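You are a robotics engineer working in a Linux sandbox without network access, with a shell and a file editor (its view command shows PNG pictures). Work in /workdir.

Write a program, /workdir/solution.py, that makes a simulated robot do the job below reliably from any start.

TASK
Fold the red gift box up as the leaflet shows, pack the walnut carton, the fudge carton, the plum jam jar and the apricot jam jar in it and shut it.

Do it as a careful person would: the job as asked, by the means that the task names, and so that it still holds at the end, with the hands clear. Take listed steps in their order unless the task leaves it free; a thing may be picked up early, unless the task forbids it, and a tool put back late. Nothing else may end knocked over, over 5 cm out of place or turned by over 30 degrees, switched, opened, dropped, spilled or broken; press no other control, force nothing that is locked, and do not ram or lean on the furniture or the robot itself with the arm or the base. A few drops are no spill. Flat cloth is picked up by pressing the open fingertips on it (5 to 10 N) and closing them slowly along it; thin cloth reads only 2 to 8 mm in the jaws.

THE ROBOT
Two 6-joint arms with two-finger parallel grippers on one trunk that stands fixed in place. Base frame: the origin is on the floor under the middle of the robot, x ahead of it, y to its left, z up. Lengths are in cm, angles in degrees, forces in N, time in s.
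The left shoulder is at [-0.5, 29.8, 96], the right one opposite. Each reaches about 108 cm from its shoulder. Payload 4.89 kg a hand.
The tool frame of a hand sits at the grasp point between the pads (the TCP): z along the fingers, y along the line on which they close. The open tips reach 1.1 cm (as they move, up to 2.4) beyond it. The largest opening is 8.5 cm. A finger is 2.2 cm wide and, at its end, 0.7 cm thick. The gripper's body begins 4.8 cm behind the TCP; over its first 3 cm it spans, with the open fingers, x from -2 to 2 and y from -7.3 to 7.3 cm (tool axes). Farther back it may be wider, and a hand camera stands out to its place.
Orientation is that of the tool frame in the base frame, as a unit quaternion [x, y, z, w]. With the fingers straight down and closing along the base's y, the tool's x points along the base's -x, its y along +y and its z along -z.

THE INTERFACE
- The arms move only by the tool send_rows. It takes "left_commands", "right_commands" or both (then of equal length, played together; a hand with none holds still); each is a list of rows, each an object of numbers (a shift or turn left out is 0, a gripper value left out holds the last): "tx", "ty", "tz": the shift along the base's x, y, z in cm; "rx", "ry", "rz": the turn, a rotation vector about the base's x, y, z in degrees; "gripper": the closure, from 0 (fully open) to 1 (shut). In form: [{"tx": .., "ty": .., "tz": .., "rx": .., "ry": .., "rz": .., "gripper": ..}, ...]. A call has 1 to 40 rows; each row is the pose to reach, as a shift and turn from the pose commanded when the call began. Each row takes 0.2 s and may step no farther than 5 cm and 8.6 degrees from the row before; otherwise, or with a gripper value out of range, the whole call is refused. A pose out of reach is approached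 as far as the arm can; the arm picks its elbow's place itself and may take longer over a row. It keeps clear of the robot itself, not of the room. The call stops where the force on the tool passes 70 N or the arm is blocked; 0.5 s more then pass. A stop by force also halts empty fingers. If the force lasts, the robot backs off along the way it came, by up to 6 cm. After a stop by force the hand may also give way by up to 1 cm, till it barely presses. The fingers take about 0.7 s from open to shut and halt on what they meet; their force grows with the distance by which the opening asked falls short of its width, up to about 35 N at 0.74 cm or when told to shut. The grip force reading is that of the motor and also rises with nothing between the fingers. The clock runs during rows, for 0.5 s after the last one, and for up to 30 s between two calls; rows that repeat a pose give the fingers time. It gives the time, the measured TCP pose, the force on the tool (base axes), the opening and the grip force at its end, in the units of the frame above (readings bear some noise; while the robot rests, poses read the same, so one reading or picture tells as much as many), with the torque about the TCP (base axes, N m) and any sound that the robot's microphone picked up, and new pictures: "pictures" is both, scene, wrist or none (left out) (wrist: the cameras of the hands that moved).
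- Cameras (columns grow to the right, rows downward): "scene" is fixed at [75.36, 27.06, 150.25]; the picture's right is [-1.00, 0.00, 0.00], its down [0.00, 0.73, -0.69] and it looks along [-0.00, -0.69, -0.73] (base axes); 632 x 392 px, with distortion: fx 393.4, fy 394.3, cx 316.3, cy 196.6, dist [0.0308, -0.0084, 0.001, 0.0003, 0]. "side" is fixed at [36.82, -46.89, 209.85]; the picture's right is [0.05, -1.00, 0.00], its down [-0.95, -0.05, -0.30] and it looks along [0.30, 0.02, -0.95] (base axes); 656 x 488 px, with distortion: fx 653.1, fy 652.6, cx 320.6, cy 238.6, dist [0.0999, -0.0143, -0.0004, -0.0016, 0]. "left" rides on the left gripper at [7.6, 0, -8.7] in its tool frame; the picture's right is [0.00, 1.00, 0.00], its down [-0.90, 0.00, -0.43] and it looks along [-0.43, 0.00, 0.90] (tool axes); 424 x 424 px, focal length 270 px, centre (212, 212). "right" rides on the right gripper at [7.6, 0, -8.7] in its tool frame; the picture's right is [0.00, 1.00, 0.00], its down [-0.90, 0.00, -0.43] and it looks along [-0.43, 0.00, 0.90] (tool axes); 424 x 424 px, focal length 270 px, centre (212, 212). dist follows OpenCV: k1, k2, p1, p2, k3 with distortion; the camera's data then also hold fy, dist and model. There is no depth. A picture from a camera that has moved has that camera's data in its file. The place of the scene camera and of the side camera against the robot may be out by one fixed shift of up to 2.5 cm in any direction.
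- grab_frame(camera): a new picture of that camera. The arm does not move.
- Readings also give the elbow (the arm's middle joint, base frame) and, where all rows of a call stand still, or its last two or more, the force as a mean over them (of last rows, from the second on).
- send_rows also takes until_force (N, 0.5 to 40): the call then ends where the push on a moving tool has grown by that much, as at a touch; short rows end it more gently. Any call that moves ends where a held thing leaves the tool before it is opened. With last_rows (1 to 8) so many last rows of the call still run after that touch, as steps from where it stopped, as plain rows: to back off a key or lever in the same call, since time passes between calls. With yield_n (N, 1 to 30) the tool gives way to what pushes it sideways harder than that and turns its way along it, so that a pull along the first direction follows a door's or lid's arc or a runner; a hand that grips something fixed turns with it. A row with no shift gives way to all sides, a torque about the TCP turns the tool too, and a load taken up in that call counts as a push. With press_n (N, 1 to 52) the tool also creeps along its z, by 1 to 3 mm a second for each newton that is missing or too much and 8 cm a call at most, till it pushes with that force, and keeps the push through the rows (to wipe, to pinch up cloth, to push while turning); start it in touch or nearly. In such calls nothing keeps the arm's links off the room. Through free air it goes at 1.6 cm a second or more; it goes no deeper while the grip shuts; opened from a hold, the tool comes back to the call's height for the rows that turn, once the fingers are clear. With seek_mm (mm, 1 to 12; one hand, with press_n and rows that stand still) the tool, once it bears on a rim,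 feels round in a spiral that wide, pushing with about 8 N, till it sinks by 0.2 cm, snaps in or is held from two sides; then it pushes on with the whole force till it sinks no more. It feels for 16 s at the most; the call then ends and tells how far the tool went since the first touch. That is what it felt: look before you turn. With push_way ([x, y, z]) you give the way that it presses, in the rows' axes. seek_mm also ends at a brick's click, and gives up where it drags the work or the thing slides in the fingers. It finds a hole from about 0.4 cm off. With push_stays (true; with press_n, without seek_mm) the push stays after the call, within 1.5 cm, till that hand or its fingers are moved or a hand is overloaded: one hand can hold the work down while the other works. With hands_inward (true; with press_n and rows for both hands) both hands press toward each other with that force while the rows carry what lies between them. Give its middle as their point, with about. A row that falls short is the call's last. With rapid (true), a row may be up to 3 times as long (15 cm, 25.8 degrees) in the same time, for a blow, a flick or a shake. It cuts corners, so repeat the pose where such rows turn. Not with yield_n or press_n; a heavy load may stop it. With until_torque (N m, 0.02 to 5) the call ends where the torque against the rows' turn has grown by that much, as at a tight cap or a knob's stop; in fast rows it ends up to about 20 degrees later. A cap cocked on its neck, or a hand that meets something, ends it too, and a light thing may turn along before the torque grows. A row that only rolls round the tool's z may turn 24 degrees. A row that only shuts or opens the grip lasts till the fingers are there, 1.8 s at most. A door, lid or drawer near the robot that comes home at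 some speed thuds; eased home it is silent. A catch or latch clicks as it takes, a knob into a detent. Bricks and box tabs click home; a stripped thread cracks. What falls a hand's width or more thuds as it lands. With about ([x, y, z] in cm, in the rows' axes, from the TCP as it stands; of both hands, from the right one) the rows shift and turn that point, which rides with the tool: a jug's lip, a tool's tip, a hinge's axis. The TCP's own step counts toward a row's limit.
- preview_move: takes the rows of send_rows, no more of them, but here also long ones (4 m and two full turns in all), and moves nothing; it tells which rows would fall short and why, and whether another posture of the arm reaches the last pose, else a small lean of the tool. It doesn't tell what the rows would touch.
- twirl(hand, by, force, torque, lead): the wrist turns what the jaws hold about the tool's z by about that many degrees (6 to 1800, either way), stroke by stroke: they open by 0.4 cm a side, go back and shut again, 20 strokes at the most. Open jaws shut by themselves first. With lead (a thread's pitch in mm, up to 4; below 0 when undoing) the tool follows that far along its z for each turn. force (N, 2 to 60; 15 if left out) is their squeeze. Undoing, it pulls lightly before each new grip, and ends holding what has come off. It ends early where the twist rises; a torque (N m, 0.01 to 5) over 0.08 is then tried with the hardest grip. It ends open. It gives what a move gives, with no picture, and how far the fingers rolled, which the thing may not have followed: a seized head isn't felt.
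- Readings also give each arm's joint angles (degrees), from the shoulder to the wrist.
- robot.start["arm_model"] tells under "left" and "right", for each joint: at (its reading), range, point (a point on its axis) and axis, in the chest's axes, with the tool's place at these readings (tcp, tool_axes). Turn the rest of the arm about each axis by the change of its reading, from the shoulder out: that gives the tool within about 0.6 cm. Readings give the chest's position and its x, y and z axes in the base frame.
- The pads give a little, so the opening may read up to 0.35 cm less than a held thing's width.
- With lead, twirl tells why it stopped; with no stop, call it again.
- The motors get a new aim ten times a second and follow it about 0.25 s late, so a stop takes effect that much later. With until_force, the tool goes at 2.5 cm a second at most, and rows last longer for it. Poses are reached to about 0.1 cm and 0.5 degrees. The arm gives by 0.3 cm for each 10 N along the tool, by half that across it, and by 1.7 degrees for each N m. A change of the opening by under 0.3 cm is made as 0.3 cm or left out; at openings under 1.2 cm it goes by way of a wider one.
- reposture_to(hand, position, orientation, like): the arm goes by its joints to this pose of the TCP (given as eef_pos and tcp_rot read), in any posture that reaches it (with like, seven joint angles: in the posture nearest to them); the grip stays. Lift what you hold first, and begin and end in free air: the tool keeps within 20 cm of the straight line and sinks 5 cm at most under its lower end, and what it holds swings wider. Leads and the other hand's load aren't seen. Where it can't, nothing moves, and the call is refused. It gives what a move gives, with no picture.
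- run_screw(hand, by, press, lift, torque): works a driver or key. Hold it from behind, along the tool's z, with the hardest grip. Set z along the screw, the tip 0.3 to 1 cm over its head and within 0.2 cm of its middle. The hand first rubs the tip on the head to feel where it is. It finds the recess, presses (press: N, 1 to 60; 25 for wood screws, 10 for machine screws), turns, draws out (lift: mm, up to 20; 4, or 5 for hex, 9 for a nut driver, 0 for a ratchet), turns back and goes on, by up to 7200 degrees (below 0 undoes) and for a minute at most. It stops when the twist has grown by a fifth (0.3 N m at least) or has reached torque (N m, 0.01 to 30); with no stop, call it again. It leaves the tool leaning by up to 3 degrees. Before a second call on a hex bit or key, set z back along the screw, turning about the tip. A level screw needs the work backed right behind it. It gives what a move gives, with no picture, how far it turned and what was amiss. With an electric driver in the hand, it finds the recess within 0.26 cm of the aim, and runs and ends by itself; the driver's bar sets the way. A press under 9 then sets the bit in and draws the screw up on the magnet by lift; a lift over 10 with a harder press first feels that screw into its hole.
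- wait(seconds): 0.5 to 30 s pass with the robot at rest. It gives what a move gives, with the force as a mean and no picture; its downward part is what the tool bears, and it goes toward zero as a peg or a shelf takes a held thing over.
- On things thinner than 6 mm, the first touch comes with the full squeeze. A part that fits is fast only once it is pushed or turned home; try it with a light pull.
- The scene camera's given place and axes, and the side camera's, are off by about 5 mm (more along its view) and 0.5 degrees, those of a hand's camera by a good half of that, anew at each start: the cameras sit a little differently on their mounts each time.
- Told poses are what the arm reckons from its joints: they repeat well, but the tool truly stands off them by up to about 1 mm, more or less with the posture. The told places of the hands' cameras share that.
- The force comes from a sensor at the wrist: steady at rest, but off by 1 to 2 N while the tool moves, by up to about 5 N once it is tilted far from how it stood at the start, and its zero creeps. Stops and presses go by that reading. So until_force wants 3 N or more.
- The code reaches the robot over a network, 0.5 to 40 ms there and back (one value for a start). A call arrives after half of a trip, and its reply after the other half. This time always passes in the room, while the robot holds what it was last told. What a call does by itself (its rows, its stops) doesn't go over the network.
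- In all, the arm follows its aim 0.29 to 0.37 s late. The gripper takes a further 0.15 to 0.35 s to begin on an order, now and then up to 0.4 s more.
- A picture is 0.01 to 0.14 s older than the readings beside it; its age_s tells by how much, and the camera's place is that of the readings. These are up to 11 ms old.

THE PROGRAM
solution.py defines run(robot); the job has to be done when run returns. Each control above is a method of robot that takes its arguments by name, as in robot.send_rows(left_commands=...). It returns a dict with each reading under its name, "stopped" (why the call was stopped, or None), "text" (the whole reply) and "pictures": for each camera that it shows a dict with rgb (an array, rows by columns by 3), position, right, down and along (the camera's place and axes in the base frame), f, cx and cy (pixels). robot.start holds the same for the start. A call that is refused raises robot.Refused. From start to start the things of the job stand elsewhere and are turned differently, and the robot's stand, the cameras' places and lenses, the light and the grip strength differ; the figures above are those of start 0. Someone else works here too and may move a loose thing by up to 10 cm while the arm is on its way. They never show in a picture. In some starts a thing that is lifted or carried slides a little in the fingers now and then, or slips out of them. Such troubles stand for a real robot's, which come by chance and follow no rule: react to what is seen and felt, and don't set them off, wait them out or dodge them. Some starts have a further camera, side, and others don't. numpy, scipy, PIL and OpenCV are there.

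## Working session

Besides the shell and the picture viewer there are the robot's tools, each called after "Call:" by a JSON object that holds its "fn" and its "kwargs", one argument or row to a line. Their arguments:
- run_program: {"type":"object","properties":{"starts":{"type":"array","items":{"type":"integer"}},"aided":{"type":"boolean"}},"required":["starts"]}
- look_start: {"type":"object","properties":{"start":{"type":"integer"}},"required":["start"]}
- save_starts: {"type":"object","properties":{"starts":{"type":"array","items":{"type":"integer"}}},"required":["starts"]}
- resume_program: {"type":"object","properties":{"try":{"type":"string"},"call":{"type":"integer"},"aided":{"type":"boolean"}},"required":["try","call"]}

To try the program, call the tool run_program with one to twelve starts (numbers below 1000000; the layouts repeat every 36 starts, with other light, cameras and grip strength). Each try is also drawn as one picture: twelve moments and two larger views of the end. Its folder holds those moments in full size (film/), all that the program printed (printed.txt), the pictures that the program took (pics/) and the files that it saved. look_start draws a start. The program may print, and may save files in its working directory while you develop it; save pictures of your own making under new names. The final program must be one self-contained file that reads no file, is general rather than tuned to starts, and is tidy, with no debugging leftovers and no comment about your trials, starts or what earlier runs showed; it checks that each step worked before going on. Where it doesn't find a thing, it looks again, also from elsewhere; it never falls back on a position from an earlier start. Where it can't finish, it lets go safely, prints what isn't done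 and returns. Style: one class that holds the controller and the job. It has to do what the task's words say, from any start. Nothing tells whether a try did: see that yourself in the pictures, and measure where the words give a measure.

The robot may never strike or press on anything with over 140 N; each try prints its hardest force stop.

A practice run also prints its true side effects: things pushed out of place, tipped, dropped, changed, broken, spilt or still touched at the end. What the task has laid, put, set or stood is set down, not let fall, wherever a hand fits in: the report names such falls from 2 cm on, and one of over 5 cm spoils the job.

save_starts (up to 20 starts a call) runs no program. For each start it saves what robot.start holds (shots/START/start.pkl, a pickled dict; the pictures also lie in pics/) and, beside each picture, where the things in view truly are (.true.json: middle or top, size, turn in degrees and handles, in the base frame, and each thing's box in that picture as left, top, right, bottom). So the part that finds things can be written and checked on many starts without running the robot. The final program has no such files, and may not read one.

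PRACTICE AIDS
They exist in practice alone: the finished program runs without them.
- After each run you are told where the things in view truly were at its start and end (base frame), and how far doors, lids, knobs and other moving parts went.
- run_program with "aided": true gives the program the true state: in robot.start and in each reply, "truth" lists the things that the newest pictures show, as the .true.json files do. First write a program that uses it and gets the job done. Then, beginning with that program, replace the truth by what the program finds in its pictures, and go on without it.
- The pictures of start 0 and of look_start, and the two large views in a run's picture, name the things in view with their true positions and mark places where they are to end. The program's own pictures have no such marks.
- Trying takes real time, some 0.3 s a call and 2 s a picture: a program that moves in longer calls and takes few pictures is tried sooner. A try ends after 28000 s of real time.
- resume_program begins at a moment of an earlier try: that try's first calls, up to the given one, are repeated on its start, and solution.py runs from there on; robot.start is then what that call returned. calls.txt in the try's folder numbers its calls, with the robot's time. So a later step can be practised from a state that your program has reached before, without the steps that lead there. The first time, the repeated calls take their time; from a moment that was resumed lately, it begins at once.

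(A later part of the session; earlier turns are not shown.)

```bash
cd /workdir; sq(){ sed "s/{'until_force': /uf/; s/, 'push_stays': True}//; s/STOP stopped in row/STOP/; s/the force on the tool changed by as much.*//" | tr -s ' ' | cut -c1-${1:-170}; }; echo 19; grep -m1 'TEXT' runs/050_start19/log.txt | cut -c1-330; grep -m3 SEE runs/050_start19/log.txt | sq;  for s in 5 44; do echo == $s; awk '/> fold_front_ear right/{f=1} f' runs/050_start$s/log.txt | grep -v '   \. ' | sed 's/l[fb]e=[0-9/]* //g; s/rfe=[0-9/]* //' | sq 150 | head -20; done
```

```text
19
#64 108s   .  l[16] [ 77.28 -20.65  93.62] F[ 0.2  1.5 -0.2] g4.28  TEXT left hand out of reach, approached as far as the arm can: row 15 (row 15: joint 3 at its end (1 is at the shoulder); short by 3.3 cm and 7.0 degrees)
#14 20s SEE 0.86 [ 72.54 -30.61 -17.94] ([72.6, -30.6], -18.0)
#63 104s SEE 0.89 [ 72.5 -26.15 -19.97] ([72.6, -26.1], -20.0)
#74 120s SEE 0.92 [ 72.51 -26.14 -19.92] ([72.6, -26.1], -20.0)
== 5
#224 391s > fold_front_ear right
#236 418s LEFT-TOOL
#242 425s SEE 0.96 [ 68.38 -23.18 -0.63] ([68.4, -23.1], -1.0) fw=63/61 liw=11/14 rbe=65/63 riw=14/16
#242 425s > crease_back_wall
#255 458s LEFT-TOOL
#261 465s SEE 0.91 [ 68.41 -23.21 -0.72] ([68.4, -23.1], -1.0) fw=65/61 bw=-0/4 liw=10/14 rbe=56/54 row=3/0 riw=13/16
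#261 465s > crease_back_wall
#279 504s SEE 0.88 [ 68.48 -23.21 -0.78] ([68.5, -23.1], -1.0) fw=67/61 bw=0/7 low=3/0 liw=10/14 rbe=57/55 row=4/-0 riw=12/16
#279 504s > crease_back_wall
#294 539s LEFT-TOOL
#302 548s SEE 0.98 [ 68.28 -23.22 -2.07] ([68.3, -23.1], -2.0) fw=62/60 bw=44 liw=9/14 rbe=64/62 riw=13/16
#302 548s > crease_outer_wall right
#323 592s SEE 0.95 [ 68.35 -23.2 -2.17] ([68.4, -23.1], -2.0) fw=55/53 bw=42 liw=10/14 rbe=63/62 row=52/52 rr=4/1 riw=17/17
#323 592s > crease_outer_wall left
#333 622s LEFT-TOOL
#338 627s LEFT-TOOL
#344 634s SEE 0.94 [ 68.41 -23.27 -1.93] ([68.4, -23.2], -2.0) fw=54/53 bw=41 low=53/54 lr=4/1 liw=14/14 rbe=64/62 row=50/51 rr=4/1 riw=17/17
#344 634s > make_tray
#344 634s > stand_walls_up
#355 656s > roll_side right
== 44
#200 336s > fold_front_ear right
#213 364s LEFT-TOOL
#220 373s SEE 0.95 [ 68.39 -23.29 -0.78] ([68.4, -23.2], -1.0) fw=63/61 liw=14/15 rbe=66/63 riw=16/16
#220 373s > crease_back_wall
#246 420s SEE 0.95 [ 68.4 -23.32 -1.04] ([68.4, -23.3], -1.0) fw=63/60 liw=14/15 rbe=56/53 riw=16/16
#246 420s > crease_back_wall
#264 458s SEE 0.81 [ 68.5 -23.36 -1.07] ([68.5, -23.3], -1.0) fw=70/60 bw=1/9 low=4/0 liw=14/15 rbe=59/56 row=4/0 riw=14/16
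#264 458s > crease_back_wall
#288 502s SEE 0.94 [ 68.27 -23.34 -2.38] ([68.3, -23.3], -2.0) fw=63/60 bw=44/43 liw=14/15 rbe=63/61 riw=14/16
#288 502s > crease_outer_wall right
#309 544s SEE 0.92 [ 68.32 -23.37 -2.36] ([68.3, -23.3], -2.0) fw=55/53 bw=42 liw=15/15 rbe=64/61 row=53/53 rr=3/1 riw=16/16
#309 544s > crease_outer_wall left
#323 579s LEFT-TOOL
#329 586s SEE 0.96 [ 68.36 -23.45 -2.13] ([68.3, -23.4], -2.0) fw=52/50 bw=41 low=54/53 lr=-5/1 liw=11/4 rbe=64/61 row=52/52 rr=4/1 riw=17/16
#329 586s > make_tray
#329 586s > stand_walls_up
#340 609s > roll_side right
#346 630s !! roll_side the tabs of the right wall did not click
#346 630s > let_go
```

```bash
cd /workdir; sq(){ sed "s/{'until_force': /uf/; s/, 'push_stays': True}//; s/STOP stopped in row/STOP/; s/the force on the tool changed by as much.*//" | tr -s ' ' | cut -c1-${1:-170}; }; for s in 27 44; do echo == $s; awk '/> stand_walls_up/{f=1} /> let_go/{f=0} f' runs/050_start$s/log.txt | sq 130; done; echo == 5;  awk '/> roll_side left/{f=1} /> let_go/{f=0} f' runs/050_start5/log.txt | sq 130
```

```text
== 27
#307 559s > stand_walls_up
#308 563s . r[14] [ 56.43 -28.75 91.98] F[-0.2 -0.5 0.3] g4.23 
#309 564s . r[5] [ 56.42 -28.75 82.51] F[-0.3 0.5 0.6] g4.23 
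#310 566s . r[2] [ 58.76 -28.76 79.24] F[-1.1 0.1 1. ] g4.23 
#311 568s . r[1] [ 58.77 -28.77 79.26] F[-0.3 0.6 2. ] g0.28 
#312 570s . r[8] [ 62.15 -28.8 80.5 ] F[-0.1 -1. 1.3] g0.28 
#313 573s . l[12] [ 75.61 -12.58 89.99] F[ 0.1 0.7 -0.7] g7.03 
#314 575s . l[5] [ 75.6 -12.59 80.57] F[-0.1 0.5 0. ] g7.03 
#315 578s . l[7] [ 68.21 -13.86 82.01] F[-0.9 1. 6.2] g7.17 
#316 581s . {'press_n': 20 l[7] [ 68.16 -13.94 81.9 ] F[-6. 1.3 20.8] g7.2 
#317 582s . r[1] [ 62.04 -28.77 80.49] F[-0.5 -0.9 -0.1] g2.49 (lF[-5. 1. 20.]) 
#318 584s . r[4] [ 62.05 -28.79 94.02] F[-0.1 0. -0.5] g2.49 (lF[-5. 1. 20.]) 
#318 584s > roll_side right
#319 588s . r[15] [ 69.93 -49.08 92.04] F[ 0.4 -2.6 -1. ] g5.29 (lF[-5. 1. 20.]) 
#320 590s . r[6] [ 69.9 -49.03 79.34] F[ 0.6 -2.5 -0.5] g5.29 (lF[-4. 0. 20.]) 
#321 598s . r[36] [ 70.1 -31.33 78.83] F[-1.1 -0.5 2.2] g3.64 (lF[-7. 2. 21.]) 
#322 600s . r[2] [ 69.97 -32.46 78.45] F[ 0.1 -0.3 0.2] g1.6 STOP 2 (left hand): the held thing left the tool; the commanded pose 
#322 600s LEFT-TOOL
#323 601s . r[1] [ 70.1 -32.49 78.4 ] F[ 1. -0.8 0.7] g1.51 
#324 602s . r[7] [ 69.12 -32.66 78.98] F[-0.2 1.4 -0.7] g1.48 STOP 4 (right hand): the held thing left the tool; the commanded pos
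#324 602s LEFT-TOOL
#325 605s . r[4] [ 68.7 -32.8 79.22] F[-0.2 -1.6 -0.2] g0.95 
#326 608s . {'press_n': 50} r[14] [ 68.7 -32.76 78.22] F[-4.4 0. 51.1] g0.92 
#326 608s !! roll_side the tabs of the right wall did not click
== 44
#329 586s > stand_walls_up
#330 590s . r[14] [ 55.7 -28.53 92.06] F[ 0.4 0.7 -0.1] g4.24 
#331 591s . r[5] [ 55.71 -28.52 82.28] F[-0.2 0.6 -0.3] g4.24 
#332 592s . r[2] [ 58.19 -28.6 79.1 ] F[-0.4 0.5 -0.4] g4.24 
#333 594s . r[1] [ 58.19 -28.6 79.1 ] F[ 0.2 1.2 -0.8] g0.28 
#334 596s . r[8] [ 61.78 -28.75 80.47] F[-0.4 -0.3 2.6] g0.28 
#335 599s . l[12] [ 75.82 -12.96 90.03] F[-0.8 -0.3 0.2] g7.0 
#336 601s . l[5] [ 75.84 -12.96 80.65] F[-0.5 -0.1 0.7] g7.04 
#337 604s . l[7] [ 68.44 -14.01 82.29] F[ 1.4 -0.2 10.7] g6.2 
#338 606s . {'press_n': 20 l[7] [ 68.42 -14.04 82. ] F[-2.9 -0.8 17.8] g7.16 
#339 608s . r[1] [ 61.79 -28.71 80.47] F[ 0.1 -0.1 0.3] g2.48 (lF[-5. -1. 20.]) 
#340 609s . r[4] [ 61.72 -28.77 94.08] F[0.8 0.1 0.1] g2.48 (lF[-5. -1. 20.]) 
#340 609s > roll_side right
#341 613s . r[15] [ 68.87 -49.23 92.1 ] F[-1.4 0.1 -4.2] g5.28 (lF[-5. -0. 20.]) 
#342 615s . r[6] [ 68.83 -49.2 79.35] F[-0.9 -0.1 -3.2] g5.28 (lF[-5. -1. 19.]) 
#343 622s . r[36] [ 69.53 -31.49 78.75] F[0.2 1.5 4.8] g3.64 (lF[-2. -2. 18.]) 
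#344 624s . r[2] [ 69.48 -32.53 78.55] F[-0.2 0.7 3.9] g1.44 (lF[-3. -2. 18.]) 
#345 626s . r[7] [ 68.08 -32.92 79.52] F[-1.2 1. 2.5] g0.32 (lF[-5. 1. 20.]) 
#346 630s . {'press_n': 50} r[14] [ 67.98 -32.89 78.64] F[-7.6 1.9 45. ] g0.32 (lF[-9. 0. 20.]) 
#346 630s !! roll_side the tabs of the right wall did not click
== 5
#367 686s > roll_side left
#368 688s . l[7] [70.75 2.19 92.05] F[-0.3 -2.2 -2.6] g5.33 
#369 690s . l[6] [70.88 2.12 79.69] F[-0.6 -3.1 7.8] g5.28 
#370 692s . l[3] [70.88 2.12 79.68] F[-1.1 -3.4 7.4] g5.28 
#371 693s . l[2] [70.85 2.16 79.62] F[-1.8 -5.7 16.3] g5.25 
#372 694s . l[3] [70.84 2.16 79.62] F[-2.1 -5.4 16.2] g5.25 
#373 695s . l[2] [70.86 2.18 79.62] F[-2.6 -4.3 22.9] g5.28 
#374 696s . l[3] [70.82 2.18 79.63] F[-0.3 -4.3 22.7] g5.28 
#375 698s . l[2] [70.86 2.18 79.59] F[-0.9 -3.1 29. ] g5.28 
#376 699s . l[3] [70.85 2.18 79.59] F[-0.8 -2.6 28.7] g5.28 
#377 700s . l[2] [70.88 2.18 79.57] F[-4.5 -4. 37.4] g5.25 
#378 708s . l[36] [ 70.25 -15.4 77.54] F[-0.1 5. 1. ] g3.75 (rF[-3. -4. 13.]) 
#379 710s . l[2] [ 70.25 -14.48 77.54] F[-3.8 4.4 8.9] g2.35 (rF[-2. -0. 10.]) 
#380 714s . l[7] [ 68.97 -13.98 78. ] F[ 1.3 4. -4.2] g1.25 (rF[-1. -3. 8.]) 
#381 717s . {'press_n': 50} l[14] [ 69.03 -14.03 77.59] F[-7.7 11.4 50.5] g1.2 
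#381 717s !! roll_side the tabs of the left wall did not click
```

```bash
cd /workdir && ls && wc -l src/*.py && cat src/a_head.py src/b_motion.py
```

```text
__pycache__
dev
dev_aided_backup
pics
runs
shots
solution.py
src
start0
tools
view
  127 src/a_head.py
  141 src/b_motion.py
  305 src/c_vision.py
  570 src/d_job.py
   74 src/z_debug.py
 1217 total
"""Folds the red gift box, packs two cartons and two jam jars in it and shuts it.

Lengths are in cm, angles in degrees, forces in N. The box has its own frame: its origin is
on the table under the middle of the bottom, u runs toward the lid, v to the left and w up.
"""
import math
import re

import cv2
import numpy as np
from scipy.optimize import least_squares
from scipy.spatial.transform import Rotation

LEFT, RIGHT = 'left', 'right'
HANDS = (LEFT, RIGHT)
SIDE = {LEFT: 1, RIGHT: -1}
OTHER = {LEFT: RIGHT, RIGHT: LEFT}
X, Y, Z = np.eye(3)
DOWN = np.diag([-1.0, 1.0, -1.0])

STILL = (None,)
OPEN, SHUT = 8.52, 0.0

TIP = 2.42                                  # the shut fingertips beyond the TCP
FINGER = 1.1                                # half a finger's width
SIDE_STIFFNESS = 66.0                       # N per cm, across the tool
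CAMERA_AT = np.array([7.6, 0.0, -8.7])      # a hand's camera in its tool frame
CAMERA_AXES = Rotation.from_euler('zy', [90, -25.5], degrees=True).as_matrix()

TABLE = 74.0
CARD = 0.27
HALF = CARD / 2
WORK_PLACE = dict(x=68.0, y=-23.0, yaw=0.0)  # where both arms reach all of the blank
TRAY_PLACE = dict(x=73.0, y=-22.0, yaw=0.0)  # where both have room in front of the lid
STAND_BY = {LEFT: np.array([55.0, 25.0, 104.0]), RIGHT: np.array([58.0, -55.0, 104.0])}
SHELF = [np.array([x, y], float) for y in (-78, -69) for x in (65, 74, 83)]  # spots for goods that are in the way

# Sights that cover the table: the camera's place, the point it looks at and its roll.
SURVEY = [
    ((66, -50, 116), (86, -52, TABLE), 0),
    ((78, -24, 116), (80, -42, TABLE), -75),
    ((66, -18, 114), (92, -12, TABLE), 0),
    ((68, -42, 116), (80, -15, TABLE), 75),
    ((68, -32, 116), (86, -32, TABLE), 0),
]

# Where the hands' cameras go, from the middle of the box, to see its flaps.
BLANK_EYES = {LEFT: (-6, 20, 38), RIGHT: (-6, -20, 38)}
TRAY_EYES = {LEFT: (-12, 20, 40), RIGHT: (-12, -20, 40)}
LID_EYES = {LEFT: (-7, 26, 33), RIGHT: (-20, -8, 34)}


def vec(*values):
    return np.array(values, float)


def unit(v):
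    return np.asarray(v, float) / np.linalg.norm(v)


def heading(angle):
    return vec(math.cos(math.radians(angle)), math.sin(math.radians(angle)))


def turn(axis, angle):
    """Rotation matrix about an axis."""
    return cv2.Rodrigues(unit(axis) * math.radians(angle))[0]


def tool_axes(fingers, closing):
    """Tool orientation from the direction of the fingers and the line on which they close."""
    z = unit(fingers)
    y = unit(closing - z * (closing @ z))
    return np.column_stack([np.cross(y, z), y, z])


def tip_length(gap):
    """How far the fingertips reach beyond the TCP at an opening."""
    return math.sqrt(5.7 ** 2 - (gap / 2 - 0.55) ** 2) - 3.25


def closure(gap):
    return float(np.interp(gap, [0, 2.08, 4.28, 6.4, 8.52], [1, 0.75, 0.5, 0.25, 0]))


def cutting_plan():
    """The flat blank: panel -> (parent, point on the crease, outward direction, outline)."""
    def mirror(points):
        return points + [(u, -v) for u, v in points[::-1]]

    plan = {
        'bottom': (None, None, None, mirror([(-6.15, 9.8), (6.15, 9.8)])),
        'front wall': ('bottom', (-6.15, 0), (-1, 0), mirror([(-6.15, 9.5), (-12.7, 9.5)])),
        'back wall': ('bottom', (6.15, 0), (1, 0), mirror([(6.15, 9.5), (12.7, 9.5)])),
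        'lid': ('back wall', (12.7, 0), (1, 0), mirror([(12.7, 8.7), (24.7, 8.7)])),
        'tuck': ('lid', (24.7, 0), (1, 0), mirror([(24.7, 8.2), (28.6, 8.2), (30.0, 7.6), (30.6, 6.2)])),
    }
    ear = [(6.4, 9.5), (12.45, 9.5), (12.25, 12.7), (10.9, 15.15), (6.4, 15.15)]
    wing = [(12.9, 8.7), (13.7, 10.7), (15.65, 12.7), (18.1, 14.35), (21.9, 14.35), (24.0, 8.7)]
    for hand, s in SIDE.items():
        for name, parent, crease, outline in (
                ('front ear', 'front wall', 9.5, [(-u, v) for u, v in ear]),
                ('back ear', 'back wall', 9.5, ear),
                ('outer wall', 'bottom', 9.8, [(-6.25, 9.8), (6.25, 9.8), (6.25, 16.43), (-6.25, 16.43)]),
                ('rim', f'{hand} outer wall', 16.43, [(-6.25, 16.43), (6.25, 16.43), (6.25, 17.12), (-6.25, 17.12)]),
                ('inner wall', f'{hand} rim', 17.12, [(-5.8, 17.12), (5.8, 17.12), (5.55, 23.45), (-5.55, 23.45)]),
                ('wing', 'lid', 8.7, wing)):
            plan[f'{hand} {name}'] = (parent, (0, crease * s), (0, s), [(u, v * s) for u, v in outline])
    return plan


PANELS = cutting_plan()
FLAPS = [name for name in PANELS if name != 'bottom']
TRAY = [name for name in FLAPS if name.split()[-1] in ('wall', 'ear', 'rim')]
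PLACE = ['x', 'y', 'yaw']

# name -> (range of hues, least saturations to try, size, height at which the colour begins)
GOODS = {
    'walnut carton': ((80, 170), (0.2, 0.13, 0.08), (7.5, 4.5, 2.2), 0.0),
    'fudge carton': ((31, 65), (0.45, 0.36, 0.28), (7.5, 4.5, 2.2), 0.0),
    'plum jam jar': ((250, 310), (0.28, 0.18), (4.2, 4.2, 4.1), 3.1),
    'apricot jam jar': ((13, 35), (0.6, 0.5, 0.4), (4.2, 4.2, 4.1), 2.4),
}
PACKED_AT = dict(zip(GOODS, ((0.4, 5.2), (0.4, -5.2), (2.8, 0.0), (-2.0, 0.0))))  # (u, v) in the box


class GiftBoxPacker:
    """Arm control, sight and the job. A step that goes wrong raises RuntimeError."""

    def __init__(self, robot):
        self.robot = robot
        self.reply = robot.start
        self.aims = {hand: self.pose(hand) for hand in HANDS}
        self.mounts = {hand: np.zeros(6) for hand in HANDS}
        self.box = None
        self.locked = {}
        self.goods = {}
        self.carrying = False
        self.heard = ''

    # ------------------------------------------------------------ arms

    def pose(self, hand):
        return vec(*self.reply[f'{hand}_eef_pos']), Rotation.from_quat(self.reply[f'{hand}_tcp_rot']).as_matrix()

    def force(self, hand):
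        return vec(*self.reply[f'{hand}_contact_force'])

    def gap(self, hand):
        return self.reply[f'{hand}_finger_gap']

    def interpolate(self, ways, step, twist):
        """Cuts waypoints (position, axes, opening; None keeps the last) into rows, in time for all hands."""
        poses = {hand: [(*self.aims[hand], None)] for hand in ways}
        for targets in zip(*ways.values()):
            legs = []
            for hand, target in zip(ways, targets):
                position, axes, gap = (*target, None, None)[:3]
                start, start_axes, _ = poses[hand][-1]
                shift = np.zeros(3) if position is None else position - start
                spin = np.zeros(3) if axes is None else Rotation.from_matrix(axes @ start_axes.T).as_rotvec()
                legs.append((hand, start, start_axes, shift, spin, gap))
            count = max(math.ceil(max(np.linalg.norm(shift) / step, np.degrees(np.linalg.norm(spin)) / twist, 1) - 1e-6)
                        for _, _, _, shift, spin, _ in legs)
            for hand, start, start_axes, shift, spin, gap in legs:
                poses[hand] += [(start + shift * k / count, cv2.Rodrigues(spin * k / count)[0] @ start_axes, gap)
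                                for k in range(1, count + 1)]
        return {hand: way[1:] for hand, way in poses.items()}

    def row(self, hand, position, axes, gap=None):
        start, start_axes = self.aims[hand]
        spin = Rotation.from_matrix(axes @ start_axes.T).as_rotvec(degrees=True)
        row = dict(zip(('tx', 'ty', 'tz', 'rx', 'ry', 'rz'), map(float, (*(position - start), *spin))))
        return row if gap is None else {**row, 'gripper': closure(gap)}

    def play(self, ways, step=4.0, twist=8.0, **options):
        """Moves hands through their waypoints together. True if it ended early at a touch."""
        poses = self.interpolate(ways, step, twist)
        part = {hand: way[:36] for hand, way in poses.items()}
        self.reply = self.robot.send_rows(
            **{f'{hand}_commands': [self.row(hand, *pose) for pose in way] for hand, way in part.items()}, **options)
        stopped, text = self.reply['stopped'], self.reply['text']
        self.heard += ' '.join(re.findall(r'heard: .*', text))
        short = 'out of reach' in text
        for hand, way in part.items():
            self.aims[hand] = self.pose(hand) if stopped or short or 'press_n' in options else way[-1][:2]
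        done = 36
        if short:
            raise RuntimeError('a pose was out of reach')
        if stopped and 'left the tool' in stopped:
            if self.carrying:
                raise RuntimeError('the load slipped out of the fingers')
            done = int(re.search(r'row (\d+)', stopped).group(1))
            poses = {hand: way if done < len(way) else way + way[-1:] for hand, way in poses.items()}
        elif stopped and 'changed by' in stopped:
            return True
        elif stopped:
            raise RuntimeError('the arm met something')
        rest = {hand: way[done:] for hand, way in poses.items()}
        return all(rest.values()) and self.play(rest, step, twist, **options)

    def move(self, hand, *way, **options):
        return self.play({hand: way}, **options)

    def grip(self, hand, gap):
        self.move(hand, (None, None, gap))

    def reach(self, targets, **options):
        """Moves through free air to {hand: (position, axes[, opening])} and makes sure of arriving."""
        self.play({hand: [target, STILL] for hand, target in targets.items()}, **options)
        for _ in range(4):
            poses = {hand: self.pose(hand) for hand in targets}
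            late = {hand: target for hand, target in targets.items()
                    if np.linalg.norm(poses[hand][0] - target[0]) > 0.12
                    or Rotation.from_matrix(poses[hand][1] @ target[1].T).magnitude() > math.radians(0.8)}
            if not late:
                return
            self.play({hand: [STILL] * 3 for hand in late})
            self.aims.update({hand: self.pose(hand) for hand in late})
            self.play({hand: [target, STILL] for hand, target in late.items()})
        if any(np.linalg.norm(self.pose(hand)[0] - target[0]) > 0.4 for hand, target in targets.items()):
            raise RuntimeError('the arm did not arrive')

    def rise(self, hand, height):
        position = self.aims[hand][0]
        if position[2] < TABLE + height - 0.1:
            self.move(hand, (vec(*position[:2], TABLE + height),))

    def travel(self, hand, position, axes, gap=None, height=14):
        """Up to a height over the table, across, and straight down to a pose."""
        self.rise(hand, height)
        self.reach({hand: (vec(*position[:2], max(position[2], TABLE + height)), axes, gap)})
        self.reach({hand: (position, axes)}, step=3.0)

    def back_off(self, hand, distance):
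        position, axes = self.aims[hand]
        self.move(hand, (position - distance * axes[:, 2],))

    def press_down(self, hand, force, rows=7, **options):
        self.move(hand, *[STILL] * rows, press_n=force, push_way=[0, 0, -1], **options)

    def bear_on(self, hand, way, force, travel):
        """Inches sideways till the hand pushes with about that force; False if it meets nothing."""
        unloaded, start = self.force(hand), self.aims[hand][0]
        while (self.aims[hand][0] - start) @ way < travel:
            missing = force - (unloaded - self.force(hand)) @ way
            if missing < 0.15 * force:
                return True
            self.move(hand, (self.aims[hand][0] + way * (missing / SIDE_STIFFNESS + 0.02),), STILL)
        return False

    def lift_off(self, hand, height=14):
        """Ends a press and takes the hand up."""
        self.move(hand, (self.aims[hand][0] + 1.5 * Z,), STILL)
        self.aims[hand] = self.pose(hand)
        self.rise(hand, height)

    def stand_by(self, hand):
        """Takes a hand out of the other one's way."""
        self.rise(hand, 24)
        self.reach({hand: (STAND_BY[hand], DOWN, OPEN)})

    def can_reach(self, hand, *poses):
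        text = self.robot.preview_move(**{f'{hand}_commands': [self.row(hand, *pose) for pose in poses]})['text']
        return 'short by' not in text

    def dwell(self, seconds):
        self.reply = self.robot.wait(seconds=seconds)
```

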